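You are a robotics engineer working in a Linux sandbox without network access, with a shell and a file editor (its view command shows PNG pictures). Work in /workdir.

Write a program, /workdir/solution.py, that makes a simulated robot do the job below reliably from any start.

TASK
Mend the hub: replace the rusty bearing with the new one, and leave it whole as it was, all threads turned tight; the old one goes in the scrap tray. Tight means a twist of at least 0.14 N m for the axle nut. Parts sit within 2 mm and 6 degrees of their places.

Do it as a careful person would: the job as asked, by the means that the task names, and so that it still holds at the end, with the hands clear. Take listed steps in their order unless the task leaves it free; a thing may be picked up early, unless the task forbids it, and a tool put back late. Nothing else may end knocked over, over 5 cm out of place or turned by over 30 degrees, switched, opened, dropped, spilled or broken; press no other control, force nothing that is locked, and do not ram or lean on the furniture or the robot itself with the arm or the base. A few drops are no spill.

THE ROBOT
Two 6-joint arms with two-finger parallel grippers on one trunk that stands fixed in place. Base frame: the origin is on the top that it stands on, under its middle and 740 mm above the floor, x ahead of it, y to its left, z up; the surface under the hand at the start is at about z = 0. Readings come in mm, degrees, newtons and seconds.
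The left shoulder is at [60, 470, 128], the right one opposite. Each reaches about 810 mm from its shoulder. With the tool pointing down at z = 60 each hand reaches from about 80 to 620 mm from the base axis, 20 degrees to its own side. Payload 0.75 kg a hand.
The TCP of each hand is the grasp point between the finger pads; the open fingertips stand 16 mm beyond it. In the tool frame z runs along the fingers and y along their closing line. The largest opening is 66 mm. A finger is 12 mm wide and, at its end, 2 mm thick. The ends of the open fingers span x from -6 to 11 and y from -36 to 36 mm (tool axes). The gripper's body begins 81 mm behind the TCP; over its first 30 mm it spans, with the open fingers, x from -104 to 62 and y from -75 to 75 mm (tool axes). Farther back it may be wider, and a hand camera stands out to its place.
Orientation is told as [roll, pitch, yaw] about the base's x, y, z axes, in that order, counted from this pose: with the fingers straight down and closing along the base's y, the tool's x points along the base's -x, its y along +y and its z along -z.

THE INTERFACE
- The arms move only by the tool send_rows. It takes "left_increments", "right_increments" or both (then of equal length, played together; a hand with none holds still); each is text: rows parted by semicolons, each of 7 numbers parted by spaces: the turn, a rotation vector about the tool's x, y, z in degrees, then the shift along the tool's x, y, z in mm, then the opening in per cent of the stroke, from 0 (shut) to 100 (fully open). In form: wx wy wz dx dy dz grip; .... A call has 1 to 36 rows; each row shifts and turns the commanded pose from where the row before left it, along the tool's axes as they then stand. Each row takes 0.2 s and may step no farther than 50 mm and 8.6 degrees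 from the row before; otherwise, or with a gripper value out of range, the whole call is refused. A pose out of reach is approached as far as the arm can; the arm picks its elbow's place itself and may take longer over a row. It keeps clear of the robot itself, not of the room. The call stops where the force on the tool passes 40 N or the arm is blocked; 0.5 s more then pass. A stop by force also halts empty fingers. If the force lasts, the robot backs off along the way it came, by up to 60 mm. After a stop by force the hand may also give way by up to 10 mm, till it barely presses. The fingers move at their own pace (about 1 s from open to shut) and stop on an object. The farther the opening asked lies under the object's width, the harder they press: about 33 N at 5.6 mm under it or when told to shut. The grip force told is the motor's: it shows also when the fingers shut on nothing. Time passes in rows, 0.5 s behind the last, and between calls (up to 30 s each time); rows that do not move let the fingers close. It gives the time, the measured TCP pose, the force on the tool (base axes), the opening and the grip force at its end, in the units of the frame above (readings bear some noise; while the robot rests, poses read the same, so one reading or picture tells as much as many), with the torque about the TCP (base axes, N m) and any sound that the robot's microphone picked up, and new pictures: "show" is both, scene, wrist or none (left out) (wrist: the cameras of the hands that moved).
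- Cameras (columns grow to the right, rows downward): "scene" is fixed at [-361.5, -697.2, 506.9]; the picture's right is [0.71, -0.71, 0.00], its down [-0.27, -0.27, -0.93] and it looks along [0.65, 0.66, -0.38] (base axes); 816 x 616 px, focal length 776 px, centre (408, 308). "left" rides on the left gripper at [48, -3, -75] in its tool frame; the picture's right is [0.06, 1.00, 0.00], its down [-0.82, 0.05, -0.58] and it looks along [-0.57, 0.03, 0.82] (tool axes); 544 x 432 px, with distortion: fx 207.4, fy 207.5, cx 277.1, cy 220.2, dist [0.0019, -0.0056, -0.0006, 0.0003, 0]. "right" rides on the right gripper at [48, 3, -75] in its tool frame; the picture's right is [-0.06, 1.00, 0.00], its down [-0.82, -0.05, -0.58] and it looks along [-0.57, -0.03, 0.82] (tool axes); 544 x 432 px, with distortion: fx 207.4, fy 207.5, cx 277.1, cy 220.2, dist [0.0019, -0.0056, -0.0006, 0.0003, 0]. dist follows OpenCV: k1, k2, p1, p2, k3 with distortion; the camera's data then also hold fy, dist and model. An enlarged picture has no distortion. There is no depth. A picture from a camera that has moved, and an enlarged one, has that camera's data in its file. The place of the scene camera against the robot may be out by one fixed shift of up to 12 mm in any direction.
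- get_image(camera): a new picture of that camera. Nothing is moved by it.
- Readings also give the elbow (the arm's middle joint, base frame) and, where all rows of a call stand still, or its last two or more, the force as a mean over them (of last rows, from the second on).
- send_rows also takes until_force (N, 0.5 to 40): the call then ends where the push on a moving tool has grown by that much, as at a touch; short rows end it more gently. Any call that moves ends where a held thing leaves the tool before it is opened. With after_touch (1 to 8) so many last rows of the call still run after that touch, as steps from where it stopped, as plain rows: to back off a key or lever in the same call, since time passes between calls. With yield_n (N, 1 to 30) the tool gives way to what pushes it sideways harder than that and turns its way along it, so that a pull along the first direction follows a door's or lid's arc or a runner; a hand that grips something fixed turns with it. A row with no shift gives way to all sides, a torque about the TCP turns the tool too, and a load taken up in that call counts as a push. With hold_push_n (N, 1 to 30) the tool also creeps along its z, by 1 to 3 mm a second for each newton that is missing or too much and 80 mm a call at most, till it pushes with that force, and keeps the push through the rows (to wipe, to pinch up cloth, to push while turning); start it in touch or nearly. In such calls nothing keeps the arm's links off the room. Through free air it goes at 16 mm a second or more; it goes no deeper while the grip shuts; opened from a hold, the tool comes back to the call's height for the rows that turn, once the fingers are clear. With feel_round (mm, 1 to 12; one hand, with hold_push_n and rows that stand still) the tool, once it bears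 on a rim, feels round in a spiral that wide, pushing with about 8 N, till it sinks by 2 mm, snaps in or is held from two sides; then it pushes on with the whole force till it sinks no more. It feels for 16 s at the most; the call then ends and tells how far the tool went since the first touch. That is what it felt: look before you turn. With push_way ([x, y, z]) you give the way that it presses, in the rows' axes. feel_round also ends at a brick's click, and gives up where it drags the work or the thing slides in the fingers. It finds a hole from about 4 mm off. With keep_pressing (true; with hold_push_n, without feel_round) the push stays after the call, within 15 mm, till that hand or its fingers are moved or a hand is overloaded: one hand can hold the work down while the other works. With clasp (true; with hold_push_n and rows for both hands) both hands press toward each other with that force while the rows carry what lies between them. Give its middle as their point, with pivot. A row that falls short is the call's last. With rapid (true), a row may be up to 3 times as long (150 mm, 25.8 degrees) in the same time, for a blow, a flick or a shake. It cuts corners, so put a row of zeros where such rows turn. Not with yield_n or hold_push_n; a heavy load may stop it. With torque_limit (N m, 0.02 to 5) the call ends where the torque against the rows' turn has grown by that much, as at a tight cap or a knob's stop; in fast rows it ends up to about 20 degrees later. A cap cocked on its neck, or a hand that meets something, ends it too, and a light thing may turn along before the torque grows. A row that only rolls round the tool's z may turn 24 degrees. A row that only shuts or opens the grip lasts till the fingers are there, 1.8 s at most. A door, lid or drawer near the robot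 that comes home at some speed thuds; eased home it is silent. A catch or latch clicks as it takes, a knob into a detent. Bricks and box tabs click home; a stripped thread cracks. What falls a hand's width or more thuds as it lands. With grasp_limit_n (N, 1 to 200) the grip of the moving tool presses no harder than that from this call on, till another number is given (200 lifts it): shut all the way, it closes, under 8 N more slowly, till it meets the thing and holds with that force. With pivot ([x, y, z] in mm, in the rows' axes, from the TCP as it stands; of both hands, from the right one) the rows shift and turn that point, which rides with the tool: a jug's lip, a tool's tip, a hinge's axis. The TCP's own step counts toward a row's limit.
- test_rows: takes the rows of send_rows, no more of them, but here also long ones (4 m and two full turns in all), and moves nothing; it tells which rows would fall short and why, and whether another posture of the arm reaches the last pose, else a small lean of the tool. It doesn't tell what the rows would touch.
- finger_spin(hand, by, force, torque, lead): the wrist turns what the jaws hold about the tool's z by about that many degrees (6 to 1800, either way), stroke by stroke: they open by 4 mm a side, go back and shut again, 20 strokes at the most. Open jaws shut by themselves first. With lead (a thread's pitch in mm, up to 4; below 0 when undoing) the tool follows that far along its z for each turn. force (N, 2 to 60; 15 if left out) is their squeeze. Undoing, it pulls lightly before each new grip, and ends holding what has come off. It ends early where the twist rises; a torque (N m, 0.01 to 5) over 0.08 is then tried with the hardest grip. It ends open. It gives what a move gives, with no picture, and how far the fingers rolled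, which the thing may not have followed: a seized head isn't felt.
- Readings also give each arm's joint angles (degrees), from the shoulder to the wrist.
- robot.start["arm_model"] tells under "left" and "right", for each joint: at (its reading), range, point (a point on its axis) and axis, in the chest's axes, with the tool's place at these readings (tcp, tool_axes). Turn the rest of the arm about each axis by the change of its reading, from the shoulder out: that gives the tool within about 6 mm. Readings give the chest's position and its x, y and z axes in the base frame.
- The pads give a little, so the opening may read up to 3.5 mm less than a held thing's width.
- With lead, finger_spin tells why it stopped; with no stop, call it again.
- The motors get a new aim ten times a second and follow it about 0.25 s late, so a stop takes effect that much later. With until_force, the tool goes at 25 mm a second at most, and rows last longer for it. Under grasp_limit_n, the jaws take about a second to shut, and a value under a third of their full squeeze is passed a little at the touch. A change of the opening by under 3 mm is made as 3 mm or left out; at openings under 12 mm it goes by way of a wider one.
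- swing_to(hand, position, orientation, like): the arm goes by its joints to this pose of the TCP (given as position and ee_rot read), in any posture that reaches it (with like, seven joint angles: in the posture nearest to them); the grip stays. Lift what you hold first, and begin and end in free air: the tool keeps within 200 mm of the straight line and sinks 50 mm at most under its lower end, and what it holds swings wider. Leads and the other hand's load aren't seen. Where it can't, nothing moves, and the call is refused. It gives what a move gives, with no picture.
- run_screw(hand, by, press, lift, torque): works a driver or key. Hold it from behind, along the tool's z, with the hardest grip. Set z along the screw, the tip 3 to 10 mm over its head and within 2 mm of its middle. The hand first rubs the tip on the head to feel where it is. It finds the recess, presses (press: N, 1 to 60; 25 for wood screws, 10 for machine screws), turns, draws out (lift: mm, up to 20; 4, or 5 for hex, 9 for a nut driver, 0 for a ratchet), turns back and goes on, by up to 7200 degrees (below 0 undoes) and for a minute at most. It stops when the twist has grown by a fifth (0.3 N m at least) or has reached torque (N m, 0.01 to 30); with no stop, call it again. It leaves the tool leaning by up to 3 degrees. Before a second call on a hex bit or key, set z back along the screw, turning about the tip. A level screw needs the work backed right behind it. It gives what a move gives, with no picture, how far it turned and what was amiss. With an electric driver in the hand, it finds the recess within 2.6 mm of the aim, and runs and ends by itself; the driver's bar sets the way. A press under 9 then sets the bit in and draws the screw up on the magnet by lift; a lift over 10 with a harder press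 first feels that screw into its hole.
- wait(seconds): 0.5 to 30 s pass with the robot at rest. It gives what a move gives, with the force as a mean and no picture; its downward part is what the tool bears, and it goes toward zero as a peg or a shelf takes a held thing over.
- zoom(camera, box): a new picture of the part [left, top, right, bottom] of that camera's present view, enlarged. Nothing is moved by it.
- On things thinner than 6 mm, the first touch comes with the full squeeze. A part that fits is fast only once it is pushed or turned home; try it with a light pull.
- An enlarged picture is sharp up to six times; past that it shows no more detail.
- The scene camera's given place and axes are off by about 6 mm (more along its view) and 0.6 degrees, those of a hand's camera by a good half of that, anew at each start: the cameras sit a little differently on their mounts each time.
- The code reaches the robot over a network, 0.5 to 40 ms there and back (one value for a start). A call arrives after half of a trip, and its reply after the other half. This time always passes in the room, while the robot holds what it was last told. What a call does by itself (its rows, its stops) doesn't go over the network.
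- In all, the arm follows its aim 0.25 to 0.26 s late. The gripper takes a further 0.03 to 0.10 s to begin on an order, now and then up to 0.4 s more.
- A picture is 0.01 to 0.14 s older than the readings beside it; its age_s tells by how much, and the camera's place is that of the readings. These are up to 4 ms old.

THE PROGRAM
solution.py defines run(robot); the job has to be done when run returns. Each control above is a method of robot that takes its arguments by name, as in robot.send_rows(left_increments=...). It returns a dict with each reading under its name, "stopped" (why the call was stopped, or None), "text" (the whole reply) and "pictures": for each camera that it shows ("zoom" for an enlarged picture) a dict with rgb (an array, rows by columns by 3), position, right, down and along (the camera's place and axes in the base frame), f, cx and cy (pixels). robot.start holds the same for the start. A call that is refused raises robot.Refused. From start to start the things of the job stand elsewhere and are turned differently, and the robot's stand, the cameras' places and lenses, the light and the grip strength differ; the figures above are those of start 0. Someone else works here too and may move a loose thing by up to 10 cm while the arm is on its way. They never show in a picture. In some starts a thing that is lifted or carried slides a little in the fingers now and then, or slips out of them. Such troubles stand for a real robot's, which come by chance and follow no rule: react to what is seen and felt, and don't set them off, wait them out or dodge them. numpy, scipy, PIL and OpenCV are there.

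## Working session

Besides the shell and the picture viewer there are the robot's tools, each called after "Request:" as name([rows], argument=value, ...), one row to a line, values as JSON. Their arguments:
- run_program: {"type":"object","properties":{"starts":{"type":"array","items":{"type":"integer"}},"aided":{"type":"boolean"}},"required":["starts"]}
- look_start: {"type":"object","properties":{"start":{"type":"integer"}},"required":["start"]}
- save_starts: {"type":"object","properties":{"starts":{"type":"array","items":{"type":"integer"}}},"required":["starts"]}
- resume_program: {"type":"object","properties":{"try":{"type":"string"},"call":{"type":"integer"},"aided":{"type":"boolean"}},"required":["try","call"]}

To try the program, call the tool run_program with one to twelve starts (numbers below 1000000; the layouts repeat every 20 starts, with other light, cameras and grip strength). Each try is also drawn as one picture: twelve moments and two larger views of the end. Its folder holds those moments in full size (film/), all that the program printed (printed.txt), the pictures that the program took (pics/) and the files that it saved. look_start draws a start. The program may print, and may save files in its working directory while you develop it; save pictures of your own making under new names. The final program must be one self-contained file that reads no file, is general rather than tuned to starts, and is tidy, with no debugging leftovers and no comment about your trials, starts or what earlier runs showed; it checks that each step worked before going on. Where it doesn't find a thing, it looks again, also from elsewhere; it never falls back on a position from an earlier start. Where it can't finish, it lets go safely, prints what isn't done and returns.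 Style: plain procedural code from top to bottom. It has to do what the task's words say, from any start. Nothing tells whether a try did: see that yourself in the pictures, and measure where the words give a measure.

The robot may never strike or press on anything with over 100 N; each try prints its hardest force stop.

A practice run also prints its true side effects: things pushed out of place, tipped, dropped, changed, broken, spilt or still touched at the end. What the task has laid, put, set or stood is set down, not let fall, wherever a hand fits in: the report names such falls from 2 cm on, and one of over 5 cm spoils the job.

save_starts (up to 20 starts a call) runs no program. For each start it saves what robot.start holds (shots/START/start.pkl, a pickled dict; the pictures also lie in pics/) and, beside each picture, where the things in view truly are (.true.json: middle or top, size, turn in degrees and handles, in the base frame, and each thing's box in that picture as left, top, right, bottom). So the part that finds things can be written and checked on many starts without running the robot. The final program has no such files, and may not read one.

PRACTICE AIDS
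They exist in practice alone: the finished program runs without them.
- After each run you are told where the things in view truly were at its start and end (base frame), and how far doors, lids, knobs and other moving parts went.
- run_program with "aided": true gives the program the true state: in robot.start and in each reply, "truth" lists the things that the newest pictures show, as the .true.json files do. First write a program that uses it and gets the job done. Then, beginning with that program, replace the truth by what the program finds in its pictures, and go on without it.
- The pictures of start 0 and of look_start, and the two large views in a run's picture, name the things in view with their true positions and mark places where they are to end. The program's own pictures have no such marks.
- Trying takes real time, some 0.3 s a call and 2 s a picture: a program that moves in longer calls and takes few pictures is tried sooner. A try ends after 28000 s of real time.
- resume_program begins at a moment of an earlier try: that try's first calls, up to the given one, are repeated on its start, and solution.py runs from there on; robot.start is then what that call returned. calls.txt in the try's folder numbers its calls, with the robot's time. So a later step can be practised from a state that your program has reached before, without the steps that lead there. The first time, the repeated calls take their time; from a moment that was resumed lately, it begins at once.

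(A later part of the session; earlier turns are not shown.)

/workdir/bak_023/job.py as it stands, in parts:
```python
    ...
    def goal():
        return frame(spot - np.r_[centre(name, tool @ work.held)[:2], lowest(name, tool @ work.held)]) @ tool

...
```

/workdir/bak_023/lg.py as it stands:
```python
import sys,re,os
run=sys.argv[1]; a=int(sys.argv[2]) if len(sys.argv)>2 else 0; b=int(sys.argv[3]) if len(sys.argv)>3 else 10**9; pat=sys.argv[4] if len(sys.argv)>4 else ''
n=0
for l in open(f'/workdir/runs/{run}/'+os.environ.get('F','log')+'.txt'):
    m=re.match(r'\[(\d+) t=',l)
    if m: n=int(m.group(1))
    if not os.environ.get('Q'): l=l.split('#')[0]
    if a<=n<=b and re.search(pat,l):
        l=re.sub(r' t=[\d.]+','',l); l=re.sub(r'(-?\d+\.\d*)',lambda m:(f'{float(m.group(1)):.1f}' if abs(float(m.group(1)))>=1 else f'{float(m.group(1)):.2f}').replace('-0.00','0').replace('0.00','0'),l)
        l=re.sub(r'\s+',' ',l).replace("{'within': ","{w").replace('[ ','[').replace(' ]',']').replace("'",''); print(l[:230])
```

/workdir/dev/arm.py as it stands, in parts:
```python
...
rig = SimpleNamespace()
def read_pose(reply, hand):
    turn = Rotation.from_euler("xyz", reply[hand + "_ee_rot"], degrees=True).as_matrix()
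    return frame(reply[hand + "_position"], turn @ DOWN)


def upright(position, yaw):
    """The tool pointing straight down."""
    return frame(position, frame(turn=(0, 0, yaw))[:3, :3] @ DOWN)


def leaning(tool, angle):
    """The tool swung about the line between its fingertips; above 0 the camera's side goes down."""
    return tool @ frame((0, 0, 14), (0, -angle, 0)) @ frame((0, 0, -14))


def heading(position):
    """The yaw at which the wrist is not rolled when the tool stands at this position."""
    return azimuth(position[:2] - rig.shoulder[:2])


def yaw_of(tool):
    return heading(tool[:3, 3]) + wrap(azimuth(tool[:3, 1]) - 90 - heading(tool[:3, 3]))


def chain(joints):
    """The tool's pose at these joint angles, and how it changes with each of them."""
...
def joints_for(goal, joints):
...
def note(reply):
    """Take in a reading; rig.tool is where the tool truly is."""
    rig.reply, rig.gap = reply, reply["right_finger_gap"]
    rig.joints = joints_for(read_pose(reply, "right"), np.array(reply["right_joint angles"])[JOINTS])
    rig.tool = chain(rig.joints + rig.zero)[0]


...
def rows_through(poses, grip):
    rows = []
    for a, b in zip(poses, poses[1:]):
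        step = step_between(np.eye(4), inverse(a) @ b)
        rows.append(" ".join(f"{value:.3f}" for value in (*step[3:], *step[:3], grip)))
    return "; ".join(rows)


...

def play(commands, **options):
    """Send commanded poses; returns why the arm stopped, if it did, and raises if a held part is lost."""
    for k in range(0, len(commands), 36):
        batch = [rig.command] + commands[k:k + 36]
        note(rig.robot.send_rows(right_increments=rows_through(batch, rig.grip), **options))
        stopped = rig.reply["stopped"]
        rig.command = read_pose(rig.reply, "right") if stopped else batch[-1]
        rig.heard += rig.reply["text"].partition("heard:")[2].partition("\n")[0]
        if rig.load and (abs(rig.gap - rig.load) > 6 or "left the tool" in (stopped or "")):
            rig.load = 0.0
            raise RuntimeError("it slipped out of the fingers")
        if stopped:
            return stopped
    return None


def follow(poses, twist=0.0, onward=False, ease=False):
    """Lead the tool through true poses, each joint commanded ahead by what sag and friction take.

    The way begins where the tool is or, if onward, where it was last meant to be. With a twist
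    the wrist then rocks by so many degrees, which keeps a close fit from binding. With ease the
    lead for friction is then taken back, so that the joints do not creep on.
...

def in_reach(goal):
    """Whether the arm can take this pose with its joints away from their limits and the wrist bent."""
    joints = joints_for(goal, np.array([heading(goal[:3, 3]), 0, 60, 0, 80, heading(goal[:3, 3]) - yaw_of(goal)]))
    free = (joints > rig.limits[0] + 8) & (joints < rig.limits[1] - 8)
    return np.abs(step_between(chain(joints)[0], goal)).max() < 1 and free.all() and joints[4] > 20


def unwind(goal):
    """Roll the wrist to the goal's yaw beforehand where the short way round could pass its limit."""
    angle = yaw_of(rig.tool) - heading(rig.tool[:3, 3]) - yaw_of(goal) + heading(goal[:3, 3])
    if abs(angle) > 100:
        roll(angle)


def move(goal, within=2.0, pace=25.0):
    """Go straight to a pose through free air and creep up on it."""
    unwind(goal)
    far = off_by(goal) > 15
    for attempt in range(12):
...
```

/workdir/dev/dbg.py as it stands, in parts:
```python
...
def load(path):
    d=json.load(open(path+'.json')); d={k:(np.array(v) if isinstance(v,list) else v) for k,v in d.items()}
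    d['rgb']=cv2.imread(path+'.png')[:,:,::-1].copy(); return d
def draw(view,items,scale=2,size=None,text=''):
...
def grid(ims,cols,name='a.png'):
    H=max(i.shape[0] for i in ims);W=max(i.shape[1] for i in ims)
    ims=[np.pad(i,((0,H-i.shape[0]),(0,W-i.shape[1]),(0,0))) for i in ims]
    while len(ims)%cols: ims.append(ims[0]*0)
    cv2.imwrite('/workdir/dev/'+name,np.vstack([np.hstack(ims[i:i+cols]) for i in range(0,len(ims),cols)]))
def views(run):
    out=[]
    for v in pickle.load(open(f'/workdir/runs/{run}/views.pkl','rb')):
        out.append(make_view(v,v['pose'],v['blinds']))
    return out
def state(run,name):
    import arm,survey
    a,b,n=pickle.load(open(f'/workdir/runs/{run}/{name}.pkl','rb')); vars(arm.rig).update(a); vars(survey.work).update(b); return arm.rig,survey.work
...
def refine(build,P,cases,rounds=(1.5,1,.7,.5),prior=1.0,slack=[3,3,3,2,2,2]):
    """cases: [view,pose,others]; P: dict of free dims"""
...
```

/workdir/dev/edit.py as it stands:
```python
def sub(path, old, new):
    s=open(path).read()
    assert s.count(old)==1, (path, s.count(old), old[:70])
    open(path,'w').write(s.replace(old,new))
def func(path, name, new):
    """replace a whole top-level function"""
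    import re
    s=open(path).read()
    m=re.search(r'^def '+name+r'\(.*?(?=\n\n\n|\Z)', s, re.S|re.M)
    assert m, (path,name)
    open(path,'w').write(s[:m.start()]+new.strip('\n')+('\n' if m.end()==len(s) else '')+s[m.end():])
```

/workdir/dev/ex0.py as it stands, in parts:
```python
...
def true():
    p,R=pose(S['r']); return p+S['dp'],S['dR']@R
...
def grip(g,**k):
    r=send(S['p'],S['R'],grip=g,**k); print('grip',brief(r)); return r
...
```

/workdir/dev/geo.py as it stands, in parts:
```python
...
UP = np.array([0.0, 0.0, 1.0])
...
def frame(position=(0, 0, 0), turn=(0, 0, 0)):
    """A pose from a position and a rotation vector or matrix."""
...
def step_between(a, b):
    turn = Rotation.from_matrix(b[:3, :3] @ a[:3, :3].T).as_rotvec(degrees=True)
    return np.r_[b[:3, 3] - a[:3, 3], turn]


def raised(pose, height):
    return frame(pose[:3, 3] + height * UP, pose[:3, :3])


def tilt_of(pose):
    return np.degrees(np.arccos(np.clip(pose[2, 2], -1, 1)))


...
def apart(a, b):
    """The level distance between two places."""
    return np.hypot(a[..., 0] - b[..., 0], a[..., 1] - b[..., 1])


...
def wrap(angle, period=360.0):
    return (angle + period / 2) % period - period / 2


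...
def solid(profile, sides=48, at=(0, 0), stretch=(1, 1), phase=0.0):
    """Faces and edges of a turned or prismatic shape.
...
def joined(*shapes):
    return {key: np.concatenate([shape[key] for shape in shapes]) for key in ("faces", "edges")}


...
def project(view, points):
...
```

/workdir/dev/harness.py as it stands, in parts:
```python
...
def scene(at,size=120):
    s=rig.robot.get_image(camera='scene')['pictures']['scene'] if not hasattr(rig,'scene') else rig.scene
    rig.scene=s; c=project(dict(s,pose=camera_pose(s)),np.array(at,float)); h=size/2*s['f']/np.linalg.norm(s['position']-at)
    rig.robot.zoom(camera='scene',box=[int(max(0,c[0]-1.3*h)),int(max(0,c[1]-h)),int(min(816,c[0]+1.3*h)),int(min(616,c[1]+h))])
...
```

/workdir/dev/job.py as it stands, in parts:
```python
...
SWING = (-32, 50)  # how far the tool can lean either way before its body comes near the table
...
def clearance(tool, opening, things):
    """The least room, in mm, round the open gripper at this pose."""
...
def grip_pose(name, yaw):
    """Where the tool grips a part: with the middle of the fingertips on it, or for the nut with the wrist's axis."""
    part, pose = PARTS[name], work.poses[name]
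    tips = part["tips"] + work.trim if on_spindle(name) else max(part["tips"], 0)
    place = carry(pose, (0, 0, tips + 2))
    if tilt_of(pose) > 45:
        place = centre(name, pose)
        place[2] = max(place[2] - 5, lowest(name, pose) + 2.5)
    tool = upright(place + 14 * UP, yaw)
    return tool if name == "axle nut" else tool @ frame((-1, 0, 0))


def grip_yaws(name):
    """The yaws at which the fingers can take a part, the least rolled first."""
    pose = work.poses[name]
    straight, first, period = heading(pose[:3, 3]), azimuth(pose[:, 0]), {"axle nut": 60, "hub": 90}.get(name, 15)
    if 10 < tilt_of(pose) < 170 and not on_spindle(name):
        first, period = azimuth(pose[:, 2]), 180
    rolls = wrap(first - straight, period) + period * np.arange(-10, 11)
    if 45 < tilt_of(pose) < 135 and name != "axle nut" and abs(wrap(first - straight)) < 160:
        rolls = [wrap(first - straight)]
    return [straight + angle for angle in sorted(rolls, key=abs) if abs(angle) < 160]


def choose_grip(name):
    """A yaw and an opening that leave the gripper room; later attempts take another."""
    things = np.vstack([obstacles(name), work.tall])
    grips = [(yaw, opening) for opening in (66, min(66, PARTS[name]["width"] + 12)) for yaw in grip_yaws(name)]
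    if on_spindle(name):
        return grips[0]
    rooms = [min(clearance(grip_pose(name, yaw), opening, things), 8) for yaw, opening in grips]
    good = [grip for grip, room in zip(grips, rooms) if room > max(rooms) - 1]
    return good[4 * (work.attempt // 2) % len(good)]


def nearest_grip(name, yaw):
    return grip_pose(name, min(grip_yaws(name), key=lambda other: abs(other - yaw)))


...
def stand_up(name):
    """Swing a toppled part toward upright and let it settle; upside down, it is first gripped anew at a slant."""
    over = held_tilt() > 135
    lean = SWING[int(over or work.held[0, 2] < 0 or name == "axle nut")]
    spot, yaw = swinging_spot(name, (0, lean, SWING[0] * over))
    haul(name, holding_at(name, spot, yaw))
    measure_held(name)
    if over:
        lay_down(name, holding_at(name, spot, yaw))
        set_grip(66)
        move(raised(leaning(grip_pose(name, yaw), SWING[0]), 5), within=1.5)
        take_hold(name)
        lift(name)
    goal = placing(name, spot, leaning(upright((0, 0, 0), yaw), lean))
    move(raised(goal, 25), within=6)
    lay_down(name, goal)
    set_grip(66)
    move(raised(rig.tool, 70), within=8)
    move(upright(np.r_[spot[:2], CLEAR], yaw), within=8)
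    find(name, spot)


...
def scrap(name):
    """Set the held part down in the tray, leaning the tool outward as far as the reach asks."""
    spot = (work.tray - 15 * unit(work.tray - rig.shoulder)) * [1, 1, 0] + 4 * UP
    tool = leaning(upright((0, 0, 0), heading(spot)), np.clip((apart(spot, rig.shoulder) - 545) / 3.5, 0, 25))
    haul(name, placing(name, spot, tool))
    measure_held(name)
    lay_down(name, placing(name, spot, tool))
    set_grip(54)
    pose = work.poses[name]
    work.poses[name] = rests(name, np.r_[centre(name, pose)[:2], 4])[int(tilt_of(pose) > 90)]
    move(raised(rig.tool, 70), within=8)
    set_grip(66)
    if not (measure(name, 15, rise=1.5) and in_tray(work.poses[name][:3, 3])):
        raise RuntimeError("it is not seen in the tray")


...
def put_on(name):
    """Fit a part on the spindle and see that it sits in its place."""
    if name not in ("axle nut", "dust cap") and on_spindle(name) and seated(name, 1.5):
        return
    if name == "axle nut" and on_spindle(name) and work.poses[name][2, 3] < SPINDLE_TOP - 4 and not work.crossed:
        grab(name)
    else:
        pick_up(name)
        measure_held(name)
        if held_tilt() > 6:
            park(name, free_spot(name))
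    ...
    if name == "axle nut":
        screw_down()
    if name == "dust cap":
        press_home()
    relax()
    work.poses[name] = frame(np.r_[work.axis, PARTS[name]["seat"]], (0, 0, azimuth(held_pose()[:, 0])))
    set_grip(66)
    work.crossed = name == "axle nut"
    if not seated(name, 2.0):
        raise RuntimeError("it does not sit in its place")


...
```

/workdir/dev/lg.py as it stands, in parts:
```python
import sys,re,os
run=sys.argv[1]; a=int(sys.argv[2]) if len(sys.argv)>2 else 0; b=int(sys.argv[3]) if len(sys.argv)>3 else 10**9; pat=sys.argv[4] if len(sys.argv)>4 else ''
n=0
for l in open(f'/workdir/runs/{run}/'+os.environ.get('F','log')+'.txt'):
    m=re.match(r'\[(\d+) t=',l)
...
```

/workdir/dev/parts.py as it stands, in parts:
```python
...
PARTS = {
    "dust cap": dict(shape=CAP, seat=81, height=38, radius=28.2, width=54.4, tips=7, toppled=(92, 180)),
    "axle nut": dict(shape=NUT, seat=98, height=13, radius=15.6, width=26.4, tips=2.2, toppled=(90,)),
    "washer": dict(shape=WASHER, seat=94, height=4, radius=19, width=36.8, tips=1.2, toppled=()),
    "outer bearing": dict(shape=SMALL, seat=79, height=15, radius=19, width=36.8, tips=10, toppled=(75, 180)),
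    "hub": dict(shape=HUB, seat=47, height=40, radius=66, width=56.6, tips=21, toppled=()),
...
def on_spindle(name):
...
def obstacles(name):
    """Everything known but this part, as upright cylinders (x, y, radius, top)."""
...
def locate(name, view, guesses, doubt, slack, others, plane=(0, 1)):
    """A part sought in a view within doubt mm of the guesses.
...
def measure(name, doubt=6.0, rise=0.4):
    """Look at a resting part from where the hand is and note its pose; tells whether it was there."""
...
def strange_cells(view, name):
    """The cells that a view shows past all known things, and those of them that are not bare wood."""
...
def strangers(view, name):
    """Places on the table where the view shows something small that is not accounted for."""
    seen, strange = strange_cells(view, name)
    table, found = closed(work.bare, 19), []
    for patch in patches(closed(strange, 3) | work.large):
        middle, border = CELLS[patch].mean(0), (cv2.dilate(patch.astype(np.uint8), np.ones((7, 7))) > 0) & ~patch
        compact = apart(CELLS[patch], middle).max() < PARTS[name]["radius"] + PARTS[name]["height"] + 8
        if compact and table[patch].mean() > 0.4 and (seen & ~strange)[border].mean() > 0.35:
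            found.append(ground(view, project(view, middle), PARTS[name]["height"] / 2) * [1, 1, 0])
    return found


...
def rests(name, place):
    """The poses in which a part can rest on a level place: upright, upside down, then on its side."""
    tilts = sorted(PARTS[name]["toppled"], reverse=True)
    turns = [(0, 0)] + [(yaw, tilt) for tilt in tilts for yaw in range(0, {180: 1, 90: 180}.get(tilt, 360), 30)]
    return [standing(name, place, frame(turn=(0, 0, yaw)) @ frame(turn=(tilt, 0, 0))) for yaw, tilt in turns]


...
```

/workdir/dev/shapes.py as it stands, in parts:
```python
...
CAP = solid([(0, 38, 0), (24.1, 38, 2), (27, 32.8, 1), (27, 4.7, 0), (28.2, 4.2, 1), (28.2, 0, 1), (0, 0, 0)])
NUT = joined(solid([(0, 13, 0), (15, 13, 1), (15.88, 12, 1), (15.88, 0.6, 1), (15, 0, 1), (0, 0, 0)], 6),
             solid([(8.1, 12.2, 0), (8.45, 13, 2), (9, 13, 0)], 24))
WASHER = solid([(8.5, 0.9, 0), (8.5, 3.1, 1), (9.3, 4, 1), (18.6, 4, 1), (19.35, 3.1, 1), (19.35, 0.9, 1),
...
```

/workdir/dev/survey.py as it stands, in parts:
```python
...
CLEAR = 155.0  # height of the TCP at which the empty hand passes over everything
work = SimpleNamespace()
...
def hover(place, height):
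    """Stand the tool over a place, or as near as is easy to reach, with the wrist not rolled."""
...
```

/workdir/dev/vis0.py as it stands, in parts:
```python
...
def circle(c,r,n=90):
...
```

```bash
cd /workdir && python - <<'EOF'
import re
L=open('runs/026_start219/printed.txt').read().split('\n')[2:]
i=0
while re.match(r'^\d+ -?\d+$',L[i]):
    print(L[i].ljust(9),[ 'ok' if 'every' in l else re.search(r'short: (row [\d, ]+)\(.*?short by ([\d.]+)',l).groups() for l in L[i+1:i+6]]); i+=6
print('\n'.join(L[i:i+20]))
EOF
python - <<'EOF'
import json,glob
import numpy as np
for s in range(20):
    f=glob.glob(f'/workdir/shots/{s}/pics/*scene.true.json')
    t=json.load(open(f[0])); t=t if isinstance(t,list) else t.get('things',t)
    d={x['name']:x for x in t}
    nb=d.get('new bearing'); hb=d.get('trailer hub')
    c=nb.get('centre') or nb.get('middle') if nb else None
    print(s,c, None if c is None else round(np.hypot(c[0]-60,c[1]+470)), hb.get('centre') or hb.get('middle'))
EOF
```

```text
140 0     ['ok', 'ok', ('row 2 ', '6.0'), ('row 2 ', '40.0'), ('row 2 ', '55.0')]
140 90    [('row 1, 2 ', '18.0'), ('row 1, 2 ', '18.0'), ('row 1, 2 ', '17.0'), ('row 1, 2 ', '17.0'), ('row 1, 2 ', '17.0')]
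140 -90   [('row 1, 2 ', '14.0'), ('row 1, 2 ', '16.0'), ('row 1, 2 ', '16.0'), ('row 1, 2 ', '18.0'), ('row 1, 2 ', '19.0')]
140 150   [('row 1, 2 ', '16.0'), ('row 2 ', '55.0'), ('row 2 ', '43.0'), ('row 2 ', '14.0'), 'ok']
148 0     ['ok', 'ok', ('row 2 ', '6.0'), ('row 2 ', '16.0'), ('row 2 ', '46.0')]
148 90    [('row 1, 2 ', '11.0'), ('row 1, 2 ', '10.0'), ('row 1, 2 ', '9.0'), ('row 1, 2 ', '8.0'), ('row 1, 2 ', '7.0')]
148 -90   [('row 1, 2 ', '7.0'), ('row 1, 2 ', '9.0'), ('row 1, 2 ', '10.0'), ('row 1, 2 ', '12.0'), ('row 1, 2 ', '13.0')]
148 150   [('row 2 ', '55.0'), ('row 2 ', '44.0'), ('row 2 ', '25.0'), 'ok', 'ok']
155 0     ['ok', 'ok', ('row 2 ', '6.0'), ('row 2 ', '16.0'), ('row 2 ', '40.0')]
155 90    [('row 1, 2 ', '5.0'), ('row 1, 2 ', '4.0'), ('row 2 ', '62.0'), ('row 2 ', '60.0'), ('row 2 ', '57.0')]
155 -90   [('row 2 ', '59.0'), ('row 2 ', '61.0'), ('row 1, 2 ', '3.0'), ('row 1, 2 ', '5.0'), ('row 1, 2 ', '8.0')]
155 150   [('row 2 ', '51.0'), ('row 2 ', '33.0'), 'ok', 'ok', 'ok']
165 0     ['ok', 'ok', 'ok', ('row 2 ', '16.0'), ('row 2 ', '29.0')]
165 90    [('row 2 ', '52.0'), ('row 2 ', '49.0'), ('row 2 ', '45.0'), ('row 2 ', '41.0'), ('row 2 ', '31.0')]
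165 -90   [('row 2 ', '31.0'), ('row 2 ', '39.0'), ('row 2 ', '45.0'), ('row 2 ', '49.0'), ('row 2 ', '52.0')]
165 150   [('row 2 ', '46.0'), ('row 2 ', '20.0'), 'ok', 'ok', 'ok']
time_s: 10.0
left_position: [300.0, 470.0, 324.0]
left_ee_rot: [0.1, 1.1, 0.2]
left_contact_force: [-0.7, -0.3, -0.9]
left_ft_torque: [-0.03, -0.04, 0.01]
left_finger_gap: 66.0
left_grasp_force: 0.1
left_joint angles: [0.0, -19.0, 0.0, 91.0, -0.1, 109.2, 0.1]
left_elbow: [18.0, 470.2, 430.9]
right_position: [69.0, -319.4, 19.7]
right_ee_rot: [-0.6, -0.5, 88.1]
right_contact_force: [1.0, 0.7, 4.5]
right_ft_torque: [-0.11, 0.05, -0.01]
right_finger_gap: 66.0
right_grasp_force: 0.1
right_joint angles: [87.4, -24.1, 0.0, 157.6, -0.9, 46.0, -0.2]
right_elbow: [56.9, -538.1, 426.0]
right hand out of reach, approached as far as the arm can: row 7 (row 7: the arm would meet the robot's body; short by 7.0 mm and 0.0 degrees)
right joints allow a turn about the tool's z of: [20.0, -10.0]
chest position: [-0.0, 0.0, 128.1]
0 [134.0, -224.0, 8.0] 257 [175.0, -100.0, 67.0]
1 [13.0, -137.0, 8.0] 336 [125.0, -100.0, 67.0]
2 [140.0, -231.0, 8.0] 252 [175.0, -100.0, 67.0]
3 [62.0, -310.0, 8.0] 160 [175.0, -200.0, 67.0]
4 [79.0, -324.0, 8.0] 147 [175.0, -100.0, 67.0]
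5 [221.0, -214.0, 8.0] 302 [175.0, -100.0, 67.0]
6 [69.0, -329.0, 8.0] 141 [175.0, -100.0, 67.0]
7 [67.0, -114.0, 8.0] 356 [175.0, -200.0, 67.0]
8 [65.0, -155.0, 8.0] 315 [175.0, -100.0, 67.0]
9 [287.0, -80.0, 8.0] 451 [175.0, -100.0, 67.0]
10 [186.0, -289.0, 8.0] 221 [175.0, -100.0, 67.0]
11 [278.0, -122.0, 8.0] 411 [175.0, -100.0, 67.0]
12 [-8.0, -349.0, 8.0] 139 [175.0, -200.0, 67.0]
13 [204.0, -242.0, 8.0] 270 [175.0, -100.0, 67.0]
14 [227.0, -293.0, 8.0] 243 [175.0, -100.0, 67.0]
15 [225.0, -296.0, 8.0] 240 [175.0, -150.0, 67.0]
16 [148.0, -237.0, 8.0] 249 [175.0, -100.0, 67.0]
17 [131.0, -286.0, 8.0] 197 [175.0, -100.0, 67.0]
18 [27.0, -159.0, 8.0] 313 [175.0, -100.0, 67.0]
19 [68.0, -315.0, 8.0] 155 [175.0, -100.0, 67.0]
```

```bash
cd /workdir/dev && python lg.py 025_start231 150 200 'view|locate|PRINT|identify' | cut -c1-200; python lg.py 025_start231 660 735 'view|locate|PRINT|identify|lower' | cut -c1-200
```

```text
[176] PRINT axle nut: it slipped out of the fingers /axle 330 -237 7 t180 y7 
[181] view 29 
[181] locate (axle nut, {}, ([182.4 -99.3 98.0 0 0 -0.23], [182.4 -99.3 101.2 0 0 -0.23], [182.4 -99.3 104.4 0 0 -0.23], [182.4 -99.3 107.6 0 0 -0.23], [182.4 -99.3 110.8 0 0 -0.23]), 2, (1, 1, 1.5, 3
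[181] locate (axle nut, {}, [8], 25, (4, 4, 2, 6, 6, 6), (., ., ., ., ., .)) -> ([169.3 -85.4 63.7 0 0 0], 0, -1.6) 
[182] view 30 
[184] view 31 
[184] locate (axle nut, {}, [7], 25, (4, 4, 2, 6, 6, 6), ()) -> ([44.2 8.2 14.6 -57.2 0.16 88.5], 0.49, 0.29) 
[184] locate (new bearing, {}, ([61.5 10.5 0 0 0 0]), 25, (4, 4, 2, 6, 6, 6), ()) -> ([36.4 15.8 -0.53 3.6 -1.2 -1.3], 0.25, -2.8) 
[184] locate (dust cap, {}, ([61.5 10.5 0 0 0 0]), 25, (4, 4, 2, 6, 6, 6), ()) -> ([36.0 0.38 1.1 0.12 -0.39 -0.90], 0.15, -4.5) 
[184] identify (axle nut, [61.5 10.5 0]) -> False 
[186] view 32 
[186] locate (axle nut, {}, ([182.4 -99.3 98.0 0 0 -0.23], [182.4 -99.3 101.2 0 0 -0.23], [182.4 -99.3 104.4 0 0 -0.23], [182.4 -99.3 107.6 0 0 -0.23], [182.4 -99.3 110.8 0 0 -0.23]), 2, (1, 1, 1.5, 3
[186] locate (axle nut, {}, [8], 25, (4, 4, 2, 6, 6, 6), (., ., ., ., ., .)) -> ([197.9 -67.7 63.4 -1.7 -1.4 5.1], 0.36, -0.49) 
[187] view 33 
[189] view 34 
[189] locate (axle nut, {}, ([182.4 -99.3 98.0 0 0 -0.23], [182.4 -99.3 101.2 0 0 -0.23], [182.4 -99.3 104.4 0 0 -0.23], [182.4 -99.3 107.6 0 0 -0.23], [182.4 -99.3 110.8 0 0 -0.23]), 2, (1, 1, 1.5, 3
[189] locate (axle nut, {}, [8], 25, (4, 4, 2, 6, 6, 6), (., ., ., ., ., .)) -> ([195.1 -112.2 63.9 0.42 0.46 -16.3], 0.27, -0.92) 
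[190] view 35 
[192] view 36 
[192] locate (axle nut, {}, ([182.4 -99.3 98.0 0 0 -0.23], [182.4 -99.3 101.2 0 0 -0.23], [182.4 -99.3 104.4 0 0 -0.23], [182.4 -99.3 107.6 0 0 -0.23], [182.4 -99.3 110.8 0 0 -0.23]), 2, (1, 1, 1.5, 3
[192] locate (axle nut, {}, [8], 25, (4, 4, 2, 6, 6, 6), (., ., ., ., ., .)) -> ([207.3 -88.6 63.6 0.88 1.3 -0.65], 0.47, 0.08) 
[193] view 37 
[195] view 38 
[195] locate (axle nut, {}, [7], 25, (4, 4, 2, 6, 6, 6), (.)) -> ([338.1 -236.8 -0.91 -1.9 -0.67 -23.4], 0.62, 1.6) 
[195] locate (new bearing, {}, ([323.7 -229.2 0 0 0 0]), 25, (4, 4, 2, 6, 6, 6), ()) -> ([342.1 -239.3 -0.01 -1.7 -1.4 -0.02], 0.15, -4.0) 
[195] locate (dust cap, {}, ([323.7 -229.2 0 0 0 0]), 25, (4, 4, 2, 6, 6, 6), (.)) -> ([332.8 -225.2 -0.73 3.6 2.0 0.11], 0.08, -5.7) 
[197] view 39 
[197] locate (axle nut, {}, ([338.1 -236.8 -0.91 -1.9 -0.67 -23.4]), 6, (3, 3, 1.0, 2.0, 2.0, 3), (.)) -> ([337.4 -237.7 -0.90 -1.4 0.50 -23.4], 0.94, 4.7) 
[197] identify (axle nut, [323.7 -229.2 0]) -> True 
[199] view 40 
[670] view 89 
[670] locate (washer, {}, ([0.71 -1.4 17.0 -0.46 -0.17 90.0]), 3, (2, 1, 1.5, 2, 3, 3), (), (0, 2)) -> ([0.62 -0.05 16.6 -1.1 -0.05 90.0], 0.97, 4.9) 
[673] view 90 
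[673] locate (washer, {}, ([0.62 -0.05 16.6 -1.1 -0.05 90.0]), 3, (2, 1, 1.5, 2, 3, 3), (), (0, 2)) -> ([0.48 -0.10 17.1 -1.3 -0.27 90.1], 0.87, 4.0) 
[687] lower_on (washer) -> -0.73 
[691] view 91 
[691] locate (washer, {}, ([182.1 -99.3 94.0 0 0 161.5]), 3, (3, 3, 1.5, 3.0, 3.0, 3), (., ., ., .)) -> ([182.5 -98.6 94.9 -0.28 -1.1 161.5], 0.95, 3.8) 
[695] view 92 
[695] locate (axle nut, {}, ([246.4 -230.7 0.57 -0.35 0.32 -98.0]), 8, (3, 3, 0.40, 0.80, 0.80, 3), (.)) -> ([246.4 -229.5 0.24 -0.57 0.16 -99.2], 0.71, 2.5) 
[701] view 93 
[701] locate (axle nut, {}, ([246.4 -229.5 0.24 -0.57 0.16 -99.2]), 3, (3, 3, 0.40, 0.80, 0.80, 3), (.)) -> ([246.8 -229.6 0.48 -0.80 0.03 -98.0], 0.72, 2.6) 
[708] view 94 
[708] locate (axle nut, {}, ([0.98 -0.41 18.5 -0.71 -0.45 -59.7]), 3, (2, 1, 1.5, 2, 3, 3), (), (0, 2)) -> ([0.83 -0.10 18.2 -3.0 -0.35 -59.8], 0.76, 2.9) 
[711] view 95 
[711] locate (axle nut, {}, ([0.83 -0.10 18.2 -3.0 -0.35 -59.8]), 3, (2, 1, 1.5, 2, 3, 3), (), (0, 2)) -> ([0.85 -0.02 18.5 -2.4 -0.01 -59.8], 0.87, 3.8) 
[722] lower_on (axle nut) -> -8.2 
[731] PRINT axle nut: its thread did not catch /axle 175 -100 124 t179 y-176 
[734] view 96 
[734] locate (axle nut, {}, ([0.85 -0.02 18.5 -2.4 -0.01 -59.8]), 3, (2, 1, 1.5, 2, 3, 3), (), (0, 2)) -> ([0.60 0.02 18.8 -0.88 0.47 -59.9], 0.91, 4.2) 
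```

```bash
cd /workdir/dev && python lg.py 025_start229 0 9999 'measure \(axle|measure_held \(axle|view' | grep -B1 'axle' | grep view | tr '\n' ' '; python - <<'EOF'
from dbg import *
A=views('025_start231'); B=views('025_start229')
ims=[cv2.resize(A[k]['rgb'][:,:,::-1],(408,324)) for k in (39,92,93,94,95,96)]
grid(ims,3)
EOF
```

```text
[90] view 27  [97] view 28  [179] view 29  [191] view 30  [647] view 71  [653] view 72  [662] view 73  [665] view 74  [751] view 75  
```

View /workdir/dev/a.png

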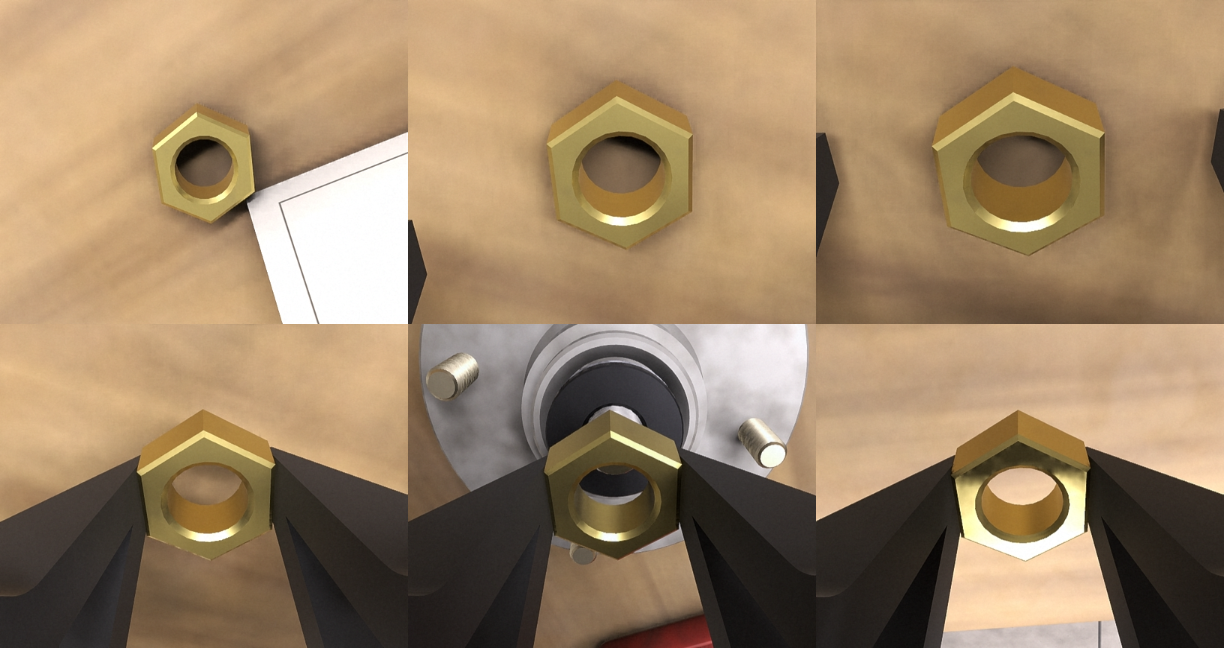

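```bash
cd /workdir/dev && python - <<'EOF'
from dbg import *
A=views('025_start231'); B=views('025_start229')
ims=[cv2.resize(B[k]['rgb'][:,:,::-1],(408,324)) for k in (30,71,72,73,74)]+[cv2.resize(A[132]['rgb'][:,:,::-1],(408,324))]
grid(ims,3)
EOF
```

```text
(no output)
```

View /workdir/dev/a.png

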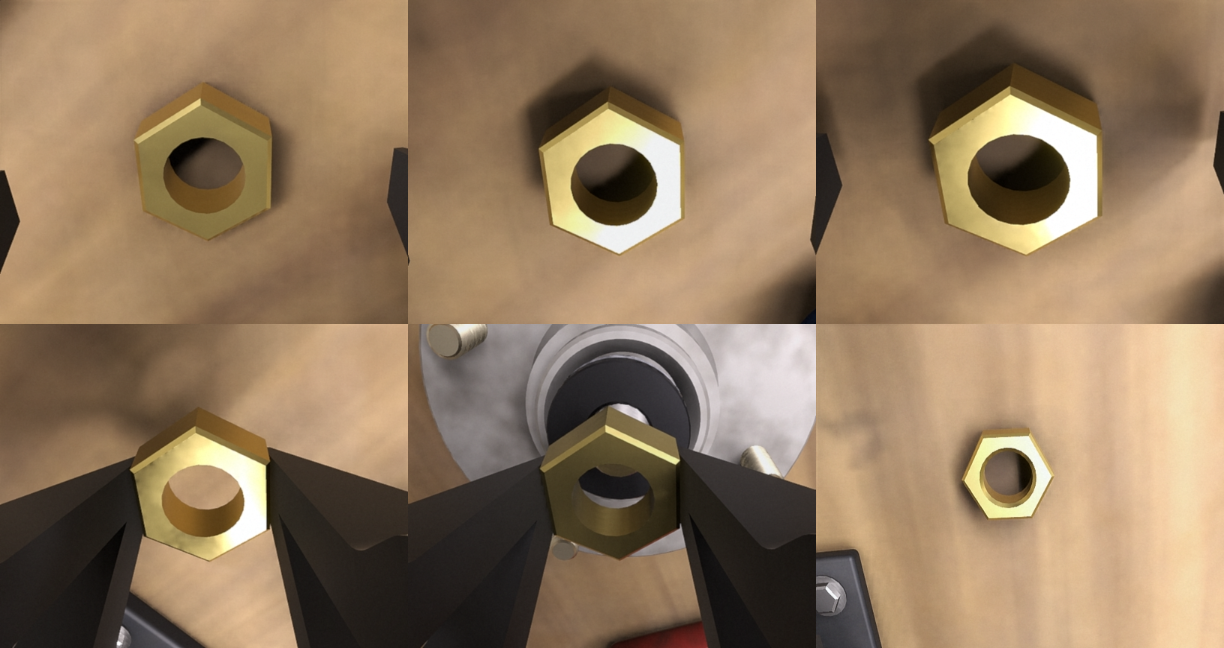

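```bash
cd /workdir/dev && python - <<'EOF'
from dbg import *
import job as J
from job import *
A=views('025_start231')
state('025_start231','s9')
ims=[]
for k in (131,135,139):
    v=A[k]; seen,strange=strange_cells(v,'axle nut')
    im=v['rgb'][:,:,::-1].copy()
    for u,w in project(v,CELLS[strange]): cv2.circle(im,(int(u),int(w)),0,(0,255,0),-1)
    ims.append(im)
ims.append(A[136]['rgb'][:,:,::-1])
grid(ims,2)
EOF
```

```text
(no output)
```

View /workdir/dev/a.png

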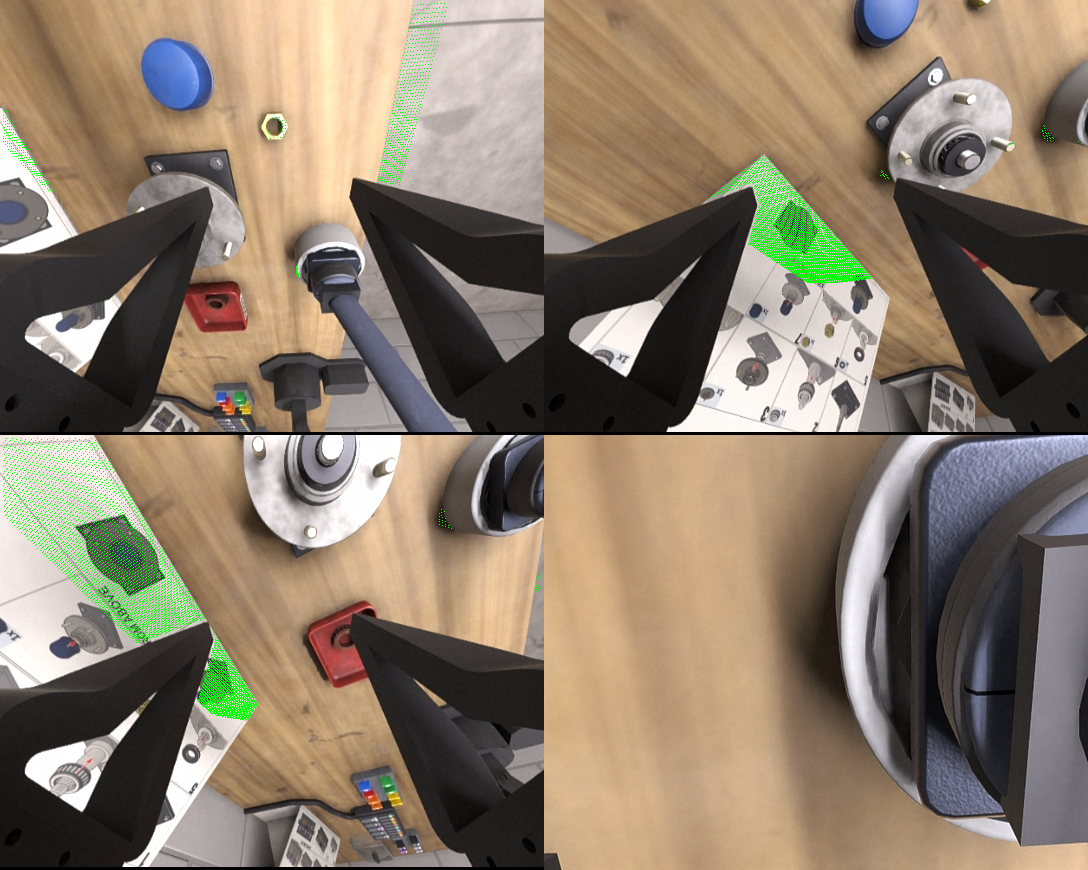

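```bash
cd /workdir/dev && cat > c7.py <<'EOF'
from dbg import *
from job import *
A=views('025_start231'); state('025_start231','s9')
def build(P):
    return joined(solid([(11.7, 13, 0), (15, 13, 1), (15.88, 12, 1), (15.88, P['h0'], 1), (15, 0, 1), (11.7, 0, 0)], 6),
      solid([(11.7, 0, 0), (P['r0'], 0, 2), (P['r1'], P['h1'], 2), (8.45, 13, 2), (11.7, 13, 0)], 24))
P=dict(h0=0.9,r0=10,r1=8.4,h1=1.7)
flip=frame((0,0,13),(180,0,0))
G={92:(246.4,-229.5,0.24,-99.2),93:(246.8,-229.6,0.48,-98),39:(337.4,-237.7,-.9,-23.4)}
cases=[[A[k],frame(g[:3],(0,0,g[3]))@flip,()] for k,g in G.items()]
P=refine(build,P,cases,rounds=(1.2,.8,.6,.5))
grid([draw(c[0],[(build(P),c[1])],scale=1.5,size=400) for c in cases],3)
EOF
python c7.py
```

```text
q=0.86 h0=0.89 r0=9.77 r1=8.58 h1=1.47
q=0.94 h0=0.81 r0=9.76 r1=8.54 h1=1.40
q=0.94 h0=0.79 r0=9.75 r1=8.50 h1=1.31
q=0.94 h0=0.80 r0=9.75 r1=8.49 h1=1.28
   sd h0=0.15 r0=0.05 r1=0.05 h1=0.15
```

View /workdir/dev/a.png

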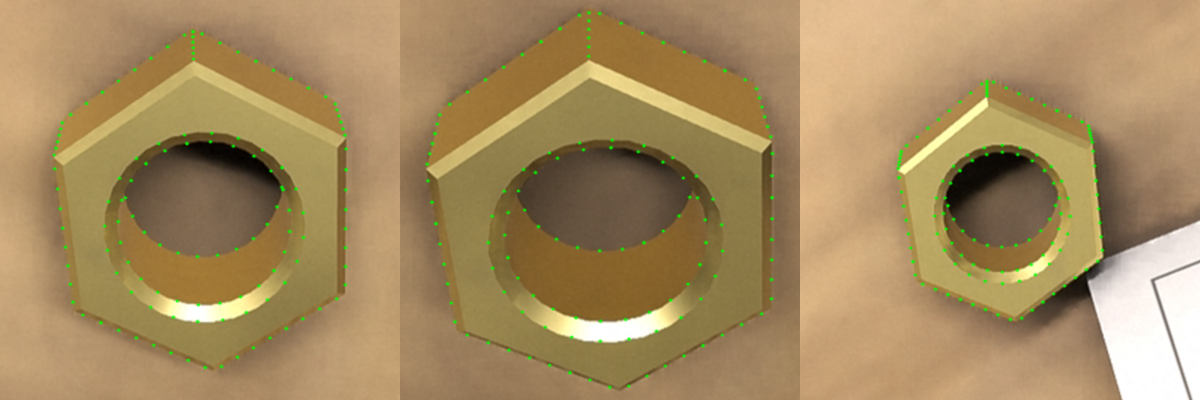

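```bash
cd /workdir && cp -r dev bak_025 && cd dev && python - <<'EOF'
from edit import *
sub('shapes.py','''NUT = joined(solid([(0, 13, 0), (15, 13, 1), (15.88, 12, 1), (15.88, 0.6, 1), (15, 0, 1), (0, 0, 0)], 6),
             solid([(8.1, 12.2, 0), (8.45, 13, 2), (9, 13, 0)], 24))''',
'''NUT = joined(solid([(11.7, 13, 0), (15, 13, 1), (15.88, 12, 1), (15.88, 0.8, 1), (15, 0, 1), (11.7, 0, 0)], 6),
             solid([(11.7, 0, 0), (9.75, 0, 2), (8.45, 1.3, 2), (8.45, 13, 2), (11.7, 13, 0)], 24))''')
sub('parts.py','tips=2.2, toppled=(90,))','tips=2.2, toppled=(90, 180))')
sub('parts.py','range(0, {180: 1, 90: 180}.get(tilt, 360), 30)]','range(0, 360 if tilt < 180 else 1, 30)]')
sub('parts.py','''        if compact and table[patch].mean() > 0.4 and (seen & ~strange)[border].mean() > 0.35:''',
'''        beside_trunk = middle[0] < 90 and middle[1] > -np.sqrt(max(90 ** 2 - middle[0] ** 2, 0))
        if compact and not beside_trunk and table[patch].mean() > 0.4 and (seen & ~strange)[border].mean() > 0.35:''')
func('arm.py','play','''
def play(commands, **options):
    """Send commanded poses; returns why the arm stopped, if it did, and raises if a held part is lost."""
    for k in range(0, len(commands), 36):
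        batch = [rig.command] + commands[k:k + 36]
        note(rig.robot.send_rows(right_increments=rows_through(batch, rig.grip), **options))
        stopped, rig.command = rig.reply["stopped"], batch[-1]
        if stopped:
            rig.command = read_pose(rig.reply, "right")
            rig.lead += np.clip(rig.lead.mean(0), -2, 2) - rig.lead.mean(0)
        elif "out of reach" in rig.reply["text"]:
            stopped, rig.command = "out of reach", chain(rig.joints + rig.lead.mean(0))[0]
        rig.heard += rig.reply["text"].partition("heard:")[2].partition("\\n")[0]
        if rig.load and (abs(rig.gap - rig.load) > 6 or "left the tool" in (stopped or "")):
            rig.load = 0.0
            raise RuntimeError("it slipped out of the fingers")
        if stopped:
            return stopped
    return None
''')
func('arm.py','in_reach','''
def in_reach(goal):
    """Whether the arm can come down to this pose clear of its body, with the joints off their limits."""
    straight = heading(goal[:3, 3])
    joints = joints_for(goal, np.array([straight, 0, 60, 0, 80, straight - yaw_of(goal)]))
    free = (joints > rig.limits[0] + 8) & (joints < rig.limits[1] - 8)
    if np.abs(step_between(chain(joints)[0], goal)).max() > 1 or not free.all() or joints[4] < 20:
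        return False
    way = [rig.command, upright(goal[:3, 3] + 100 * UP, straight)]
    way += [chain(joints_for(raised(goal, height), joints) - rig.zero)[0] for height in (60, -6)]
    return "3" not in rig.robot.test_rows(right_increments=rows_through(way, rig.grip))["text"].partition("(")[0]


def reach_lean(place):
    """How far the tool has to lean to get down to a place that is very far from the shoulder or very near it."""
    distance = apart(place, rig.shoulder)
    return np.clip((distance - 545) / 3.5, 0, 25) - np.clip((175 - distance) / 2.5, 0, 15)
''')
sub('job.py','''    tool = upright(place + 14 * UP, yaw)
''','''    tool = leaning(upright(place + 14 * UP, yaw), reach_lean(place) * np.cos(np.radians(yaw - heading(place))))
''')
sub('job.py','''    if 45 < tilt_of(pose) < 135 and name != "axle nut" and abs(wrap(first - straight)) < 160:''','''    if 45 < tilt_of(pose) < 135 and abs(wrap(first - straight)) < 160:''')
func('job.py','choose_grip','''
def choose_grip(name):
    """A yaw and an opening that are in reach and leave the gripper room; later attempts take another."""
    things = np.vstack([obstacles(name), work.tall])
    grips = [(yaw, opening) for opening in (66, min(66, PARTS[name]["width"] + 12)) for yaw in grip_yaws(name)]
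    if on_spindle(name):
        return grips[0]
    rooms = {grip: min(clearance(grip_pose(name, grip[0]), grip[1], things), 8) for grip in grips}
    skip = 4 * (work.attempt // 2) % len(grips)
    for yaw, opening in sorted(grips[skip:] + grips[:skip], key=lambda grip: -np.round(rooms[grip])):
        if in_reach(grip_pose(name, yaw)):
            return yaw, opening
    raise RuntimeError("it is out of reach")
''')
sub('job.py','''lean = SWING[int(over or work.held[0, 2] < 0 or name == "axle nut")]''','''lean = SWING[int(over or work.held[0, 2] < 0)]''')
sub('job.py','''np.clip((apart(spot, rig.shoulder) - 545) / 3.5, 0, 25))''','''reach_lean(spot))''')
func('job.py','seated','''
def seated(name):
    """Look down the spindle and tell whether a part sits in its place."""
    hover(work.axis, CLEAR + 15 * (name == "dust cap"))
    seen = measure(name, 3, rise=1.5)
    return seen and abs(work.poses[name][2, 3] - PARTS[name]["seat"]) < 3.8 and tilt_of(work.poses[name]) < 5
''')
sub('job.py','seated(name, 1.5)','seated(name)')
sub('job.py','seated(name, 2.0)','seated(name)')
EOF
cat > v10.py <<'EOF'
import re,glob,sys
from dbg import *
from job import *
for run in sorted(glob.glob('/workdir/runs/025_*')):
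    r=run.split('/')[-1]; A=views(r); state(r,'s1'); work.poses={}
    last=None; out=[]
    for l in open(run+'/log.txt'):
        m=re.search(r'view (\d+)',l)
        if m: last=int(m.group(1))
        m=re.search(r'locate \(axle nut.*-> \(\[([^\]]*)\], ([\d.]+)',l)
        if m and '(0, 2)' not in l:
            p=np.array(m.group(1).split(),float)
            if abs(p[2])<4 and float(m.group(2))>0.5:
                place=np.r_[p[:2]+[5,-4],0]
                res=[locate('axle nut',A[last],[g],25,[4,4,2,6,6,6],()) for g in rests('axle nut',place)[:2]]
                al=locate('axle nut',A[last],rests('axle nut',place),25,[4,4,2,6,6,6],())
                out.append(f"v{last} up {res[0][1]:.2f}/{res[0][2]:.1f} inv {res[1][1]:.2f}/{res[1][2]:.1f} all t{tilt_of(al[0]):.0f} {al[2]:.1f}")
    print(r); [print('   ',o) for o in out]
EOF
python v10.py
```

```text
025_start213
    v30 up 0.90/4.5 inv 0.62/1.9 all t0 4.5
    v75 up 0.94/4.9 inv 0.48/0.4 all t0 4.9
    v76 up 0.93/4.8 inv 0.30/-1.7 all t0 4.8
025_start214
    v30 up 1.00/5.5 inv 0.65/2.2 all t1 5.5
    v122 up 0.99/5.4 inv 0.66/2.4 all t176 2.4
    v123 up 0.98/5.3 inv 0.64/2.1 all t0 5.3
025_start215
    v30 up 0.90/4.5 inv 0.59/1.5 all t0 4.5
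    v71 up 0.94/4.9 inv 0.62/1.9 all t0 4.9
    v72 up 0.93/4.8 inv 0.59/1.5 all t0 4.8
025_start216
    v30 up 0.95/5.0 inv 0.62/1.9 all t1 5.0
    v71 up 0.99/5.4 inv 0.68/2.5 all t1 5.4
    v72 up 0.92/4.7 inv 0.60/1.7 all t1 4.7
025_start217
    v30 up 0.98/5.3 inv 0.52/0.8 all t1 5.3
    v75 up 0.99/5.4 inv 0.45/-0.0 all t1 5.4
    v76 up 0.98/5.3 inv 0.64/2.1 all t1 5.3
025_start218
    v30 up 0.99/5.4 inv 0.39/-0.6 all t90 -0.4
    v71 up 0.89/4.4 inv 0.36/-1.0 all t91 -1.0
    v72 up 1.00/5.5 inv 0.65/2.2 all t1 5.5
025_start219
    v30 up 0.96/5.1 inv 0.65/2.2 all t1 5.1
025_start221
    v31 up 0.83/3.9 inv 0.42/-0.3 all t88 0.0
    v83 up 0.93/4.9 inv 0.63/2.0 all t0 4.9
    v84 up 0.90/4.5 inv 0.60/1.6 all t0 4.5
025_start222
    v30 up 0.95/5.0 inv 0.62/1.9 all t1 5.0
    v71 up 0.95/5.0 inv 0.62/1.9 all t1 5.0
    v72 up 0.94/4.9 inv 0.58/1.5 all t1 4.9
025_start223
    v30 up 0.87/4.2 inv 0.45/-0.0 all t1 4.2
    v77 up 0.92/4.7 inv 0.37/-1.0 all t1 4.7
    v78 up 0.93/4.8 inv 0.42/-0.4 all t1 4.8
025_start229
    v30 up 0.99/5.4 inv 0.65/2.2 all t1 5.4
    v71 up 0.90/4.5 inv 0.44/-0.1 all t98 0.0
    v72 up 0.98/5.3 inv 0.35/-1.1 all t88 -0.7
025_start231
    v38 up 0.75/3.0 inv 0.75/3.4 all t169 3.4
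    v39 up 0.67/2.3 inv 0.97/5.8 all t179 5.8
    v41 up 0.73/2.8 inv 0.90/5.1 all t180 5.1
    v42 up 0.75/3.0 inv 0.92/5.2 all t180 5.2
    v44 up 0.86/4.2 inv 0.94/5.5 all t179 5.5
    v92 up 0.89/4.5 inv 0.92/5.3 all t180 5.3
    v93 up 0.39/-0.6 inv 0.92/5.2 all t180 5.2
    v97 up 0.84/4.0 inv 0.86/4.5 all t179 4.5
    v99 up 0.77/3.3 inv 0.92/5.5 all t180 5.5
    v100 up 0.75/3.1 inv 0.88/4.8 all t179 4.8
    v101 up 0.91/4.7 inv 0.87/4.7 all t179 4.7
    v102 up 0.82/3.8 inv 1.00/6.1 all t179 6.1
    v106 up 0.90/4.6 inv 0.86/4.5 all t2 4.6
    v110 up 0.69/2.5 inv 0.86/4.7 all t180 4.7
    v123 up 0.79/3.6 inv 0.92/5.4 all t179 5.4
    v124 up 0.79/3.5 inv 0.91/5.3 all t179 5.3
    v125 up 0.88/4.4 inv 0.87/4.7 all t179 4.7
    v126 up 0.85/4.1 inv 1.00/6.1 all t179 6.1
    v130 up 0.85/4.1 inv 0.82/4.2 all t179 4.2
    v132 up 0.69/2.6 inv 0.72/3.1 all t173 3.1
```

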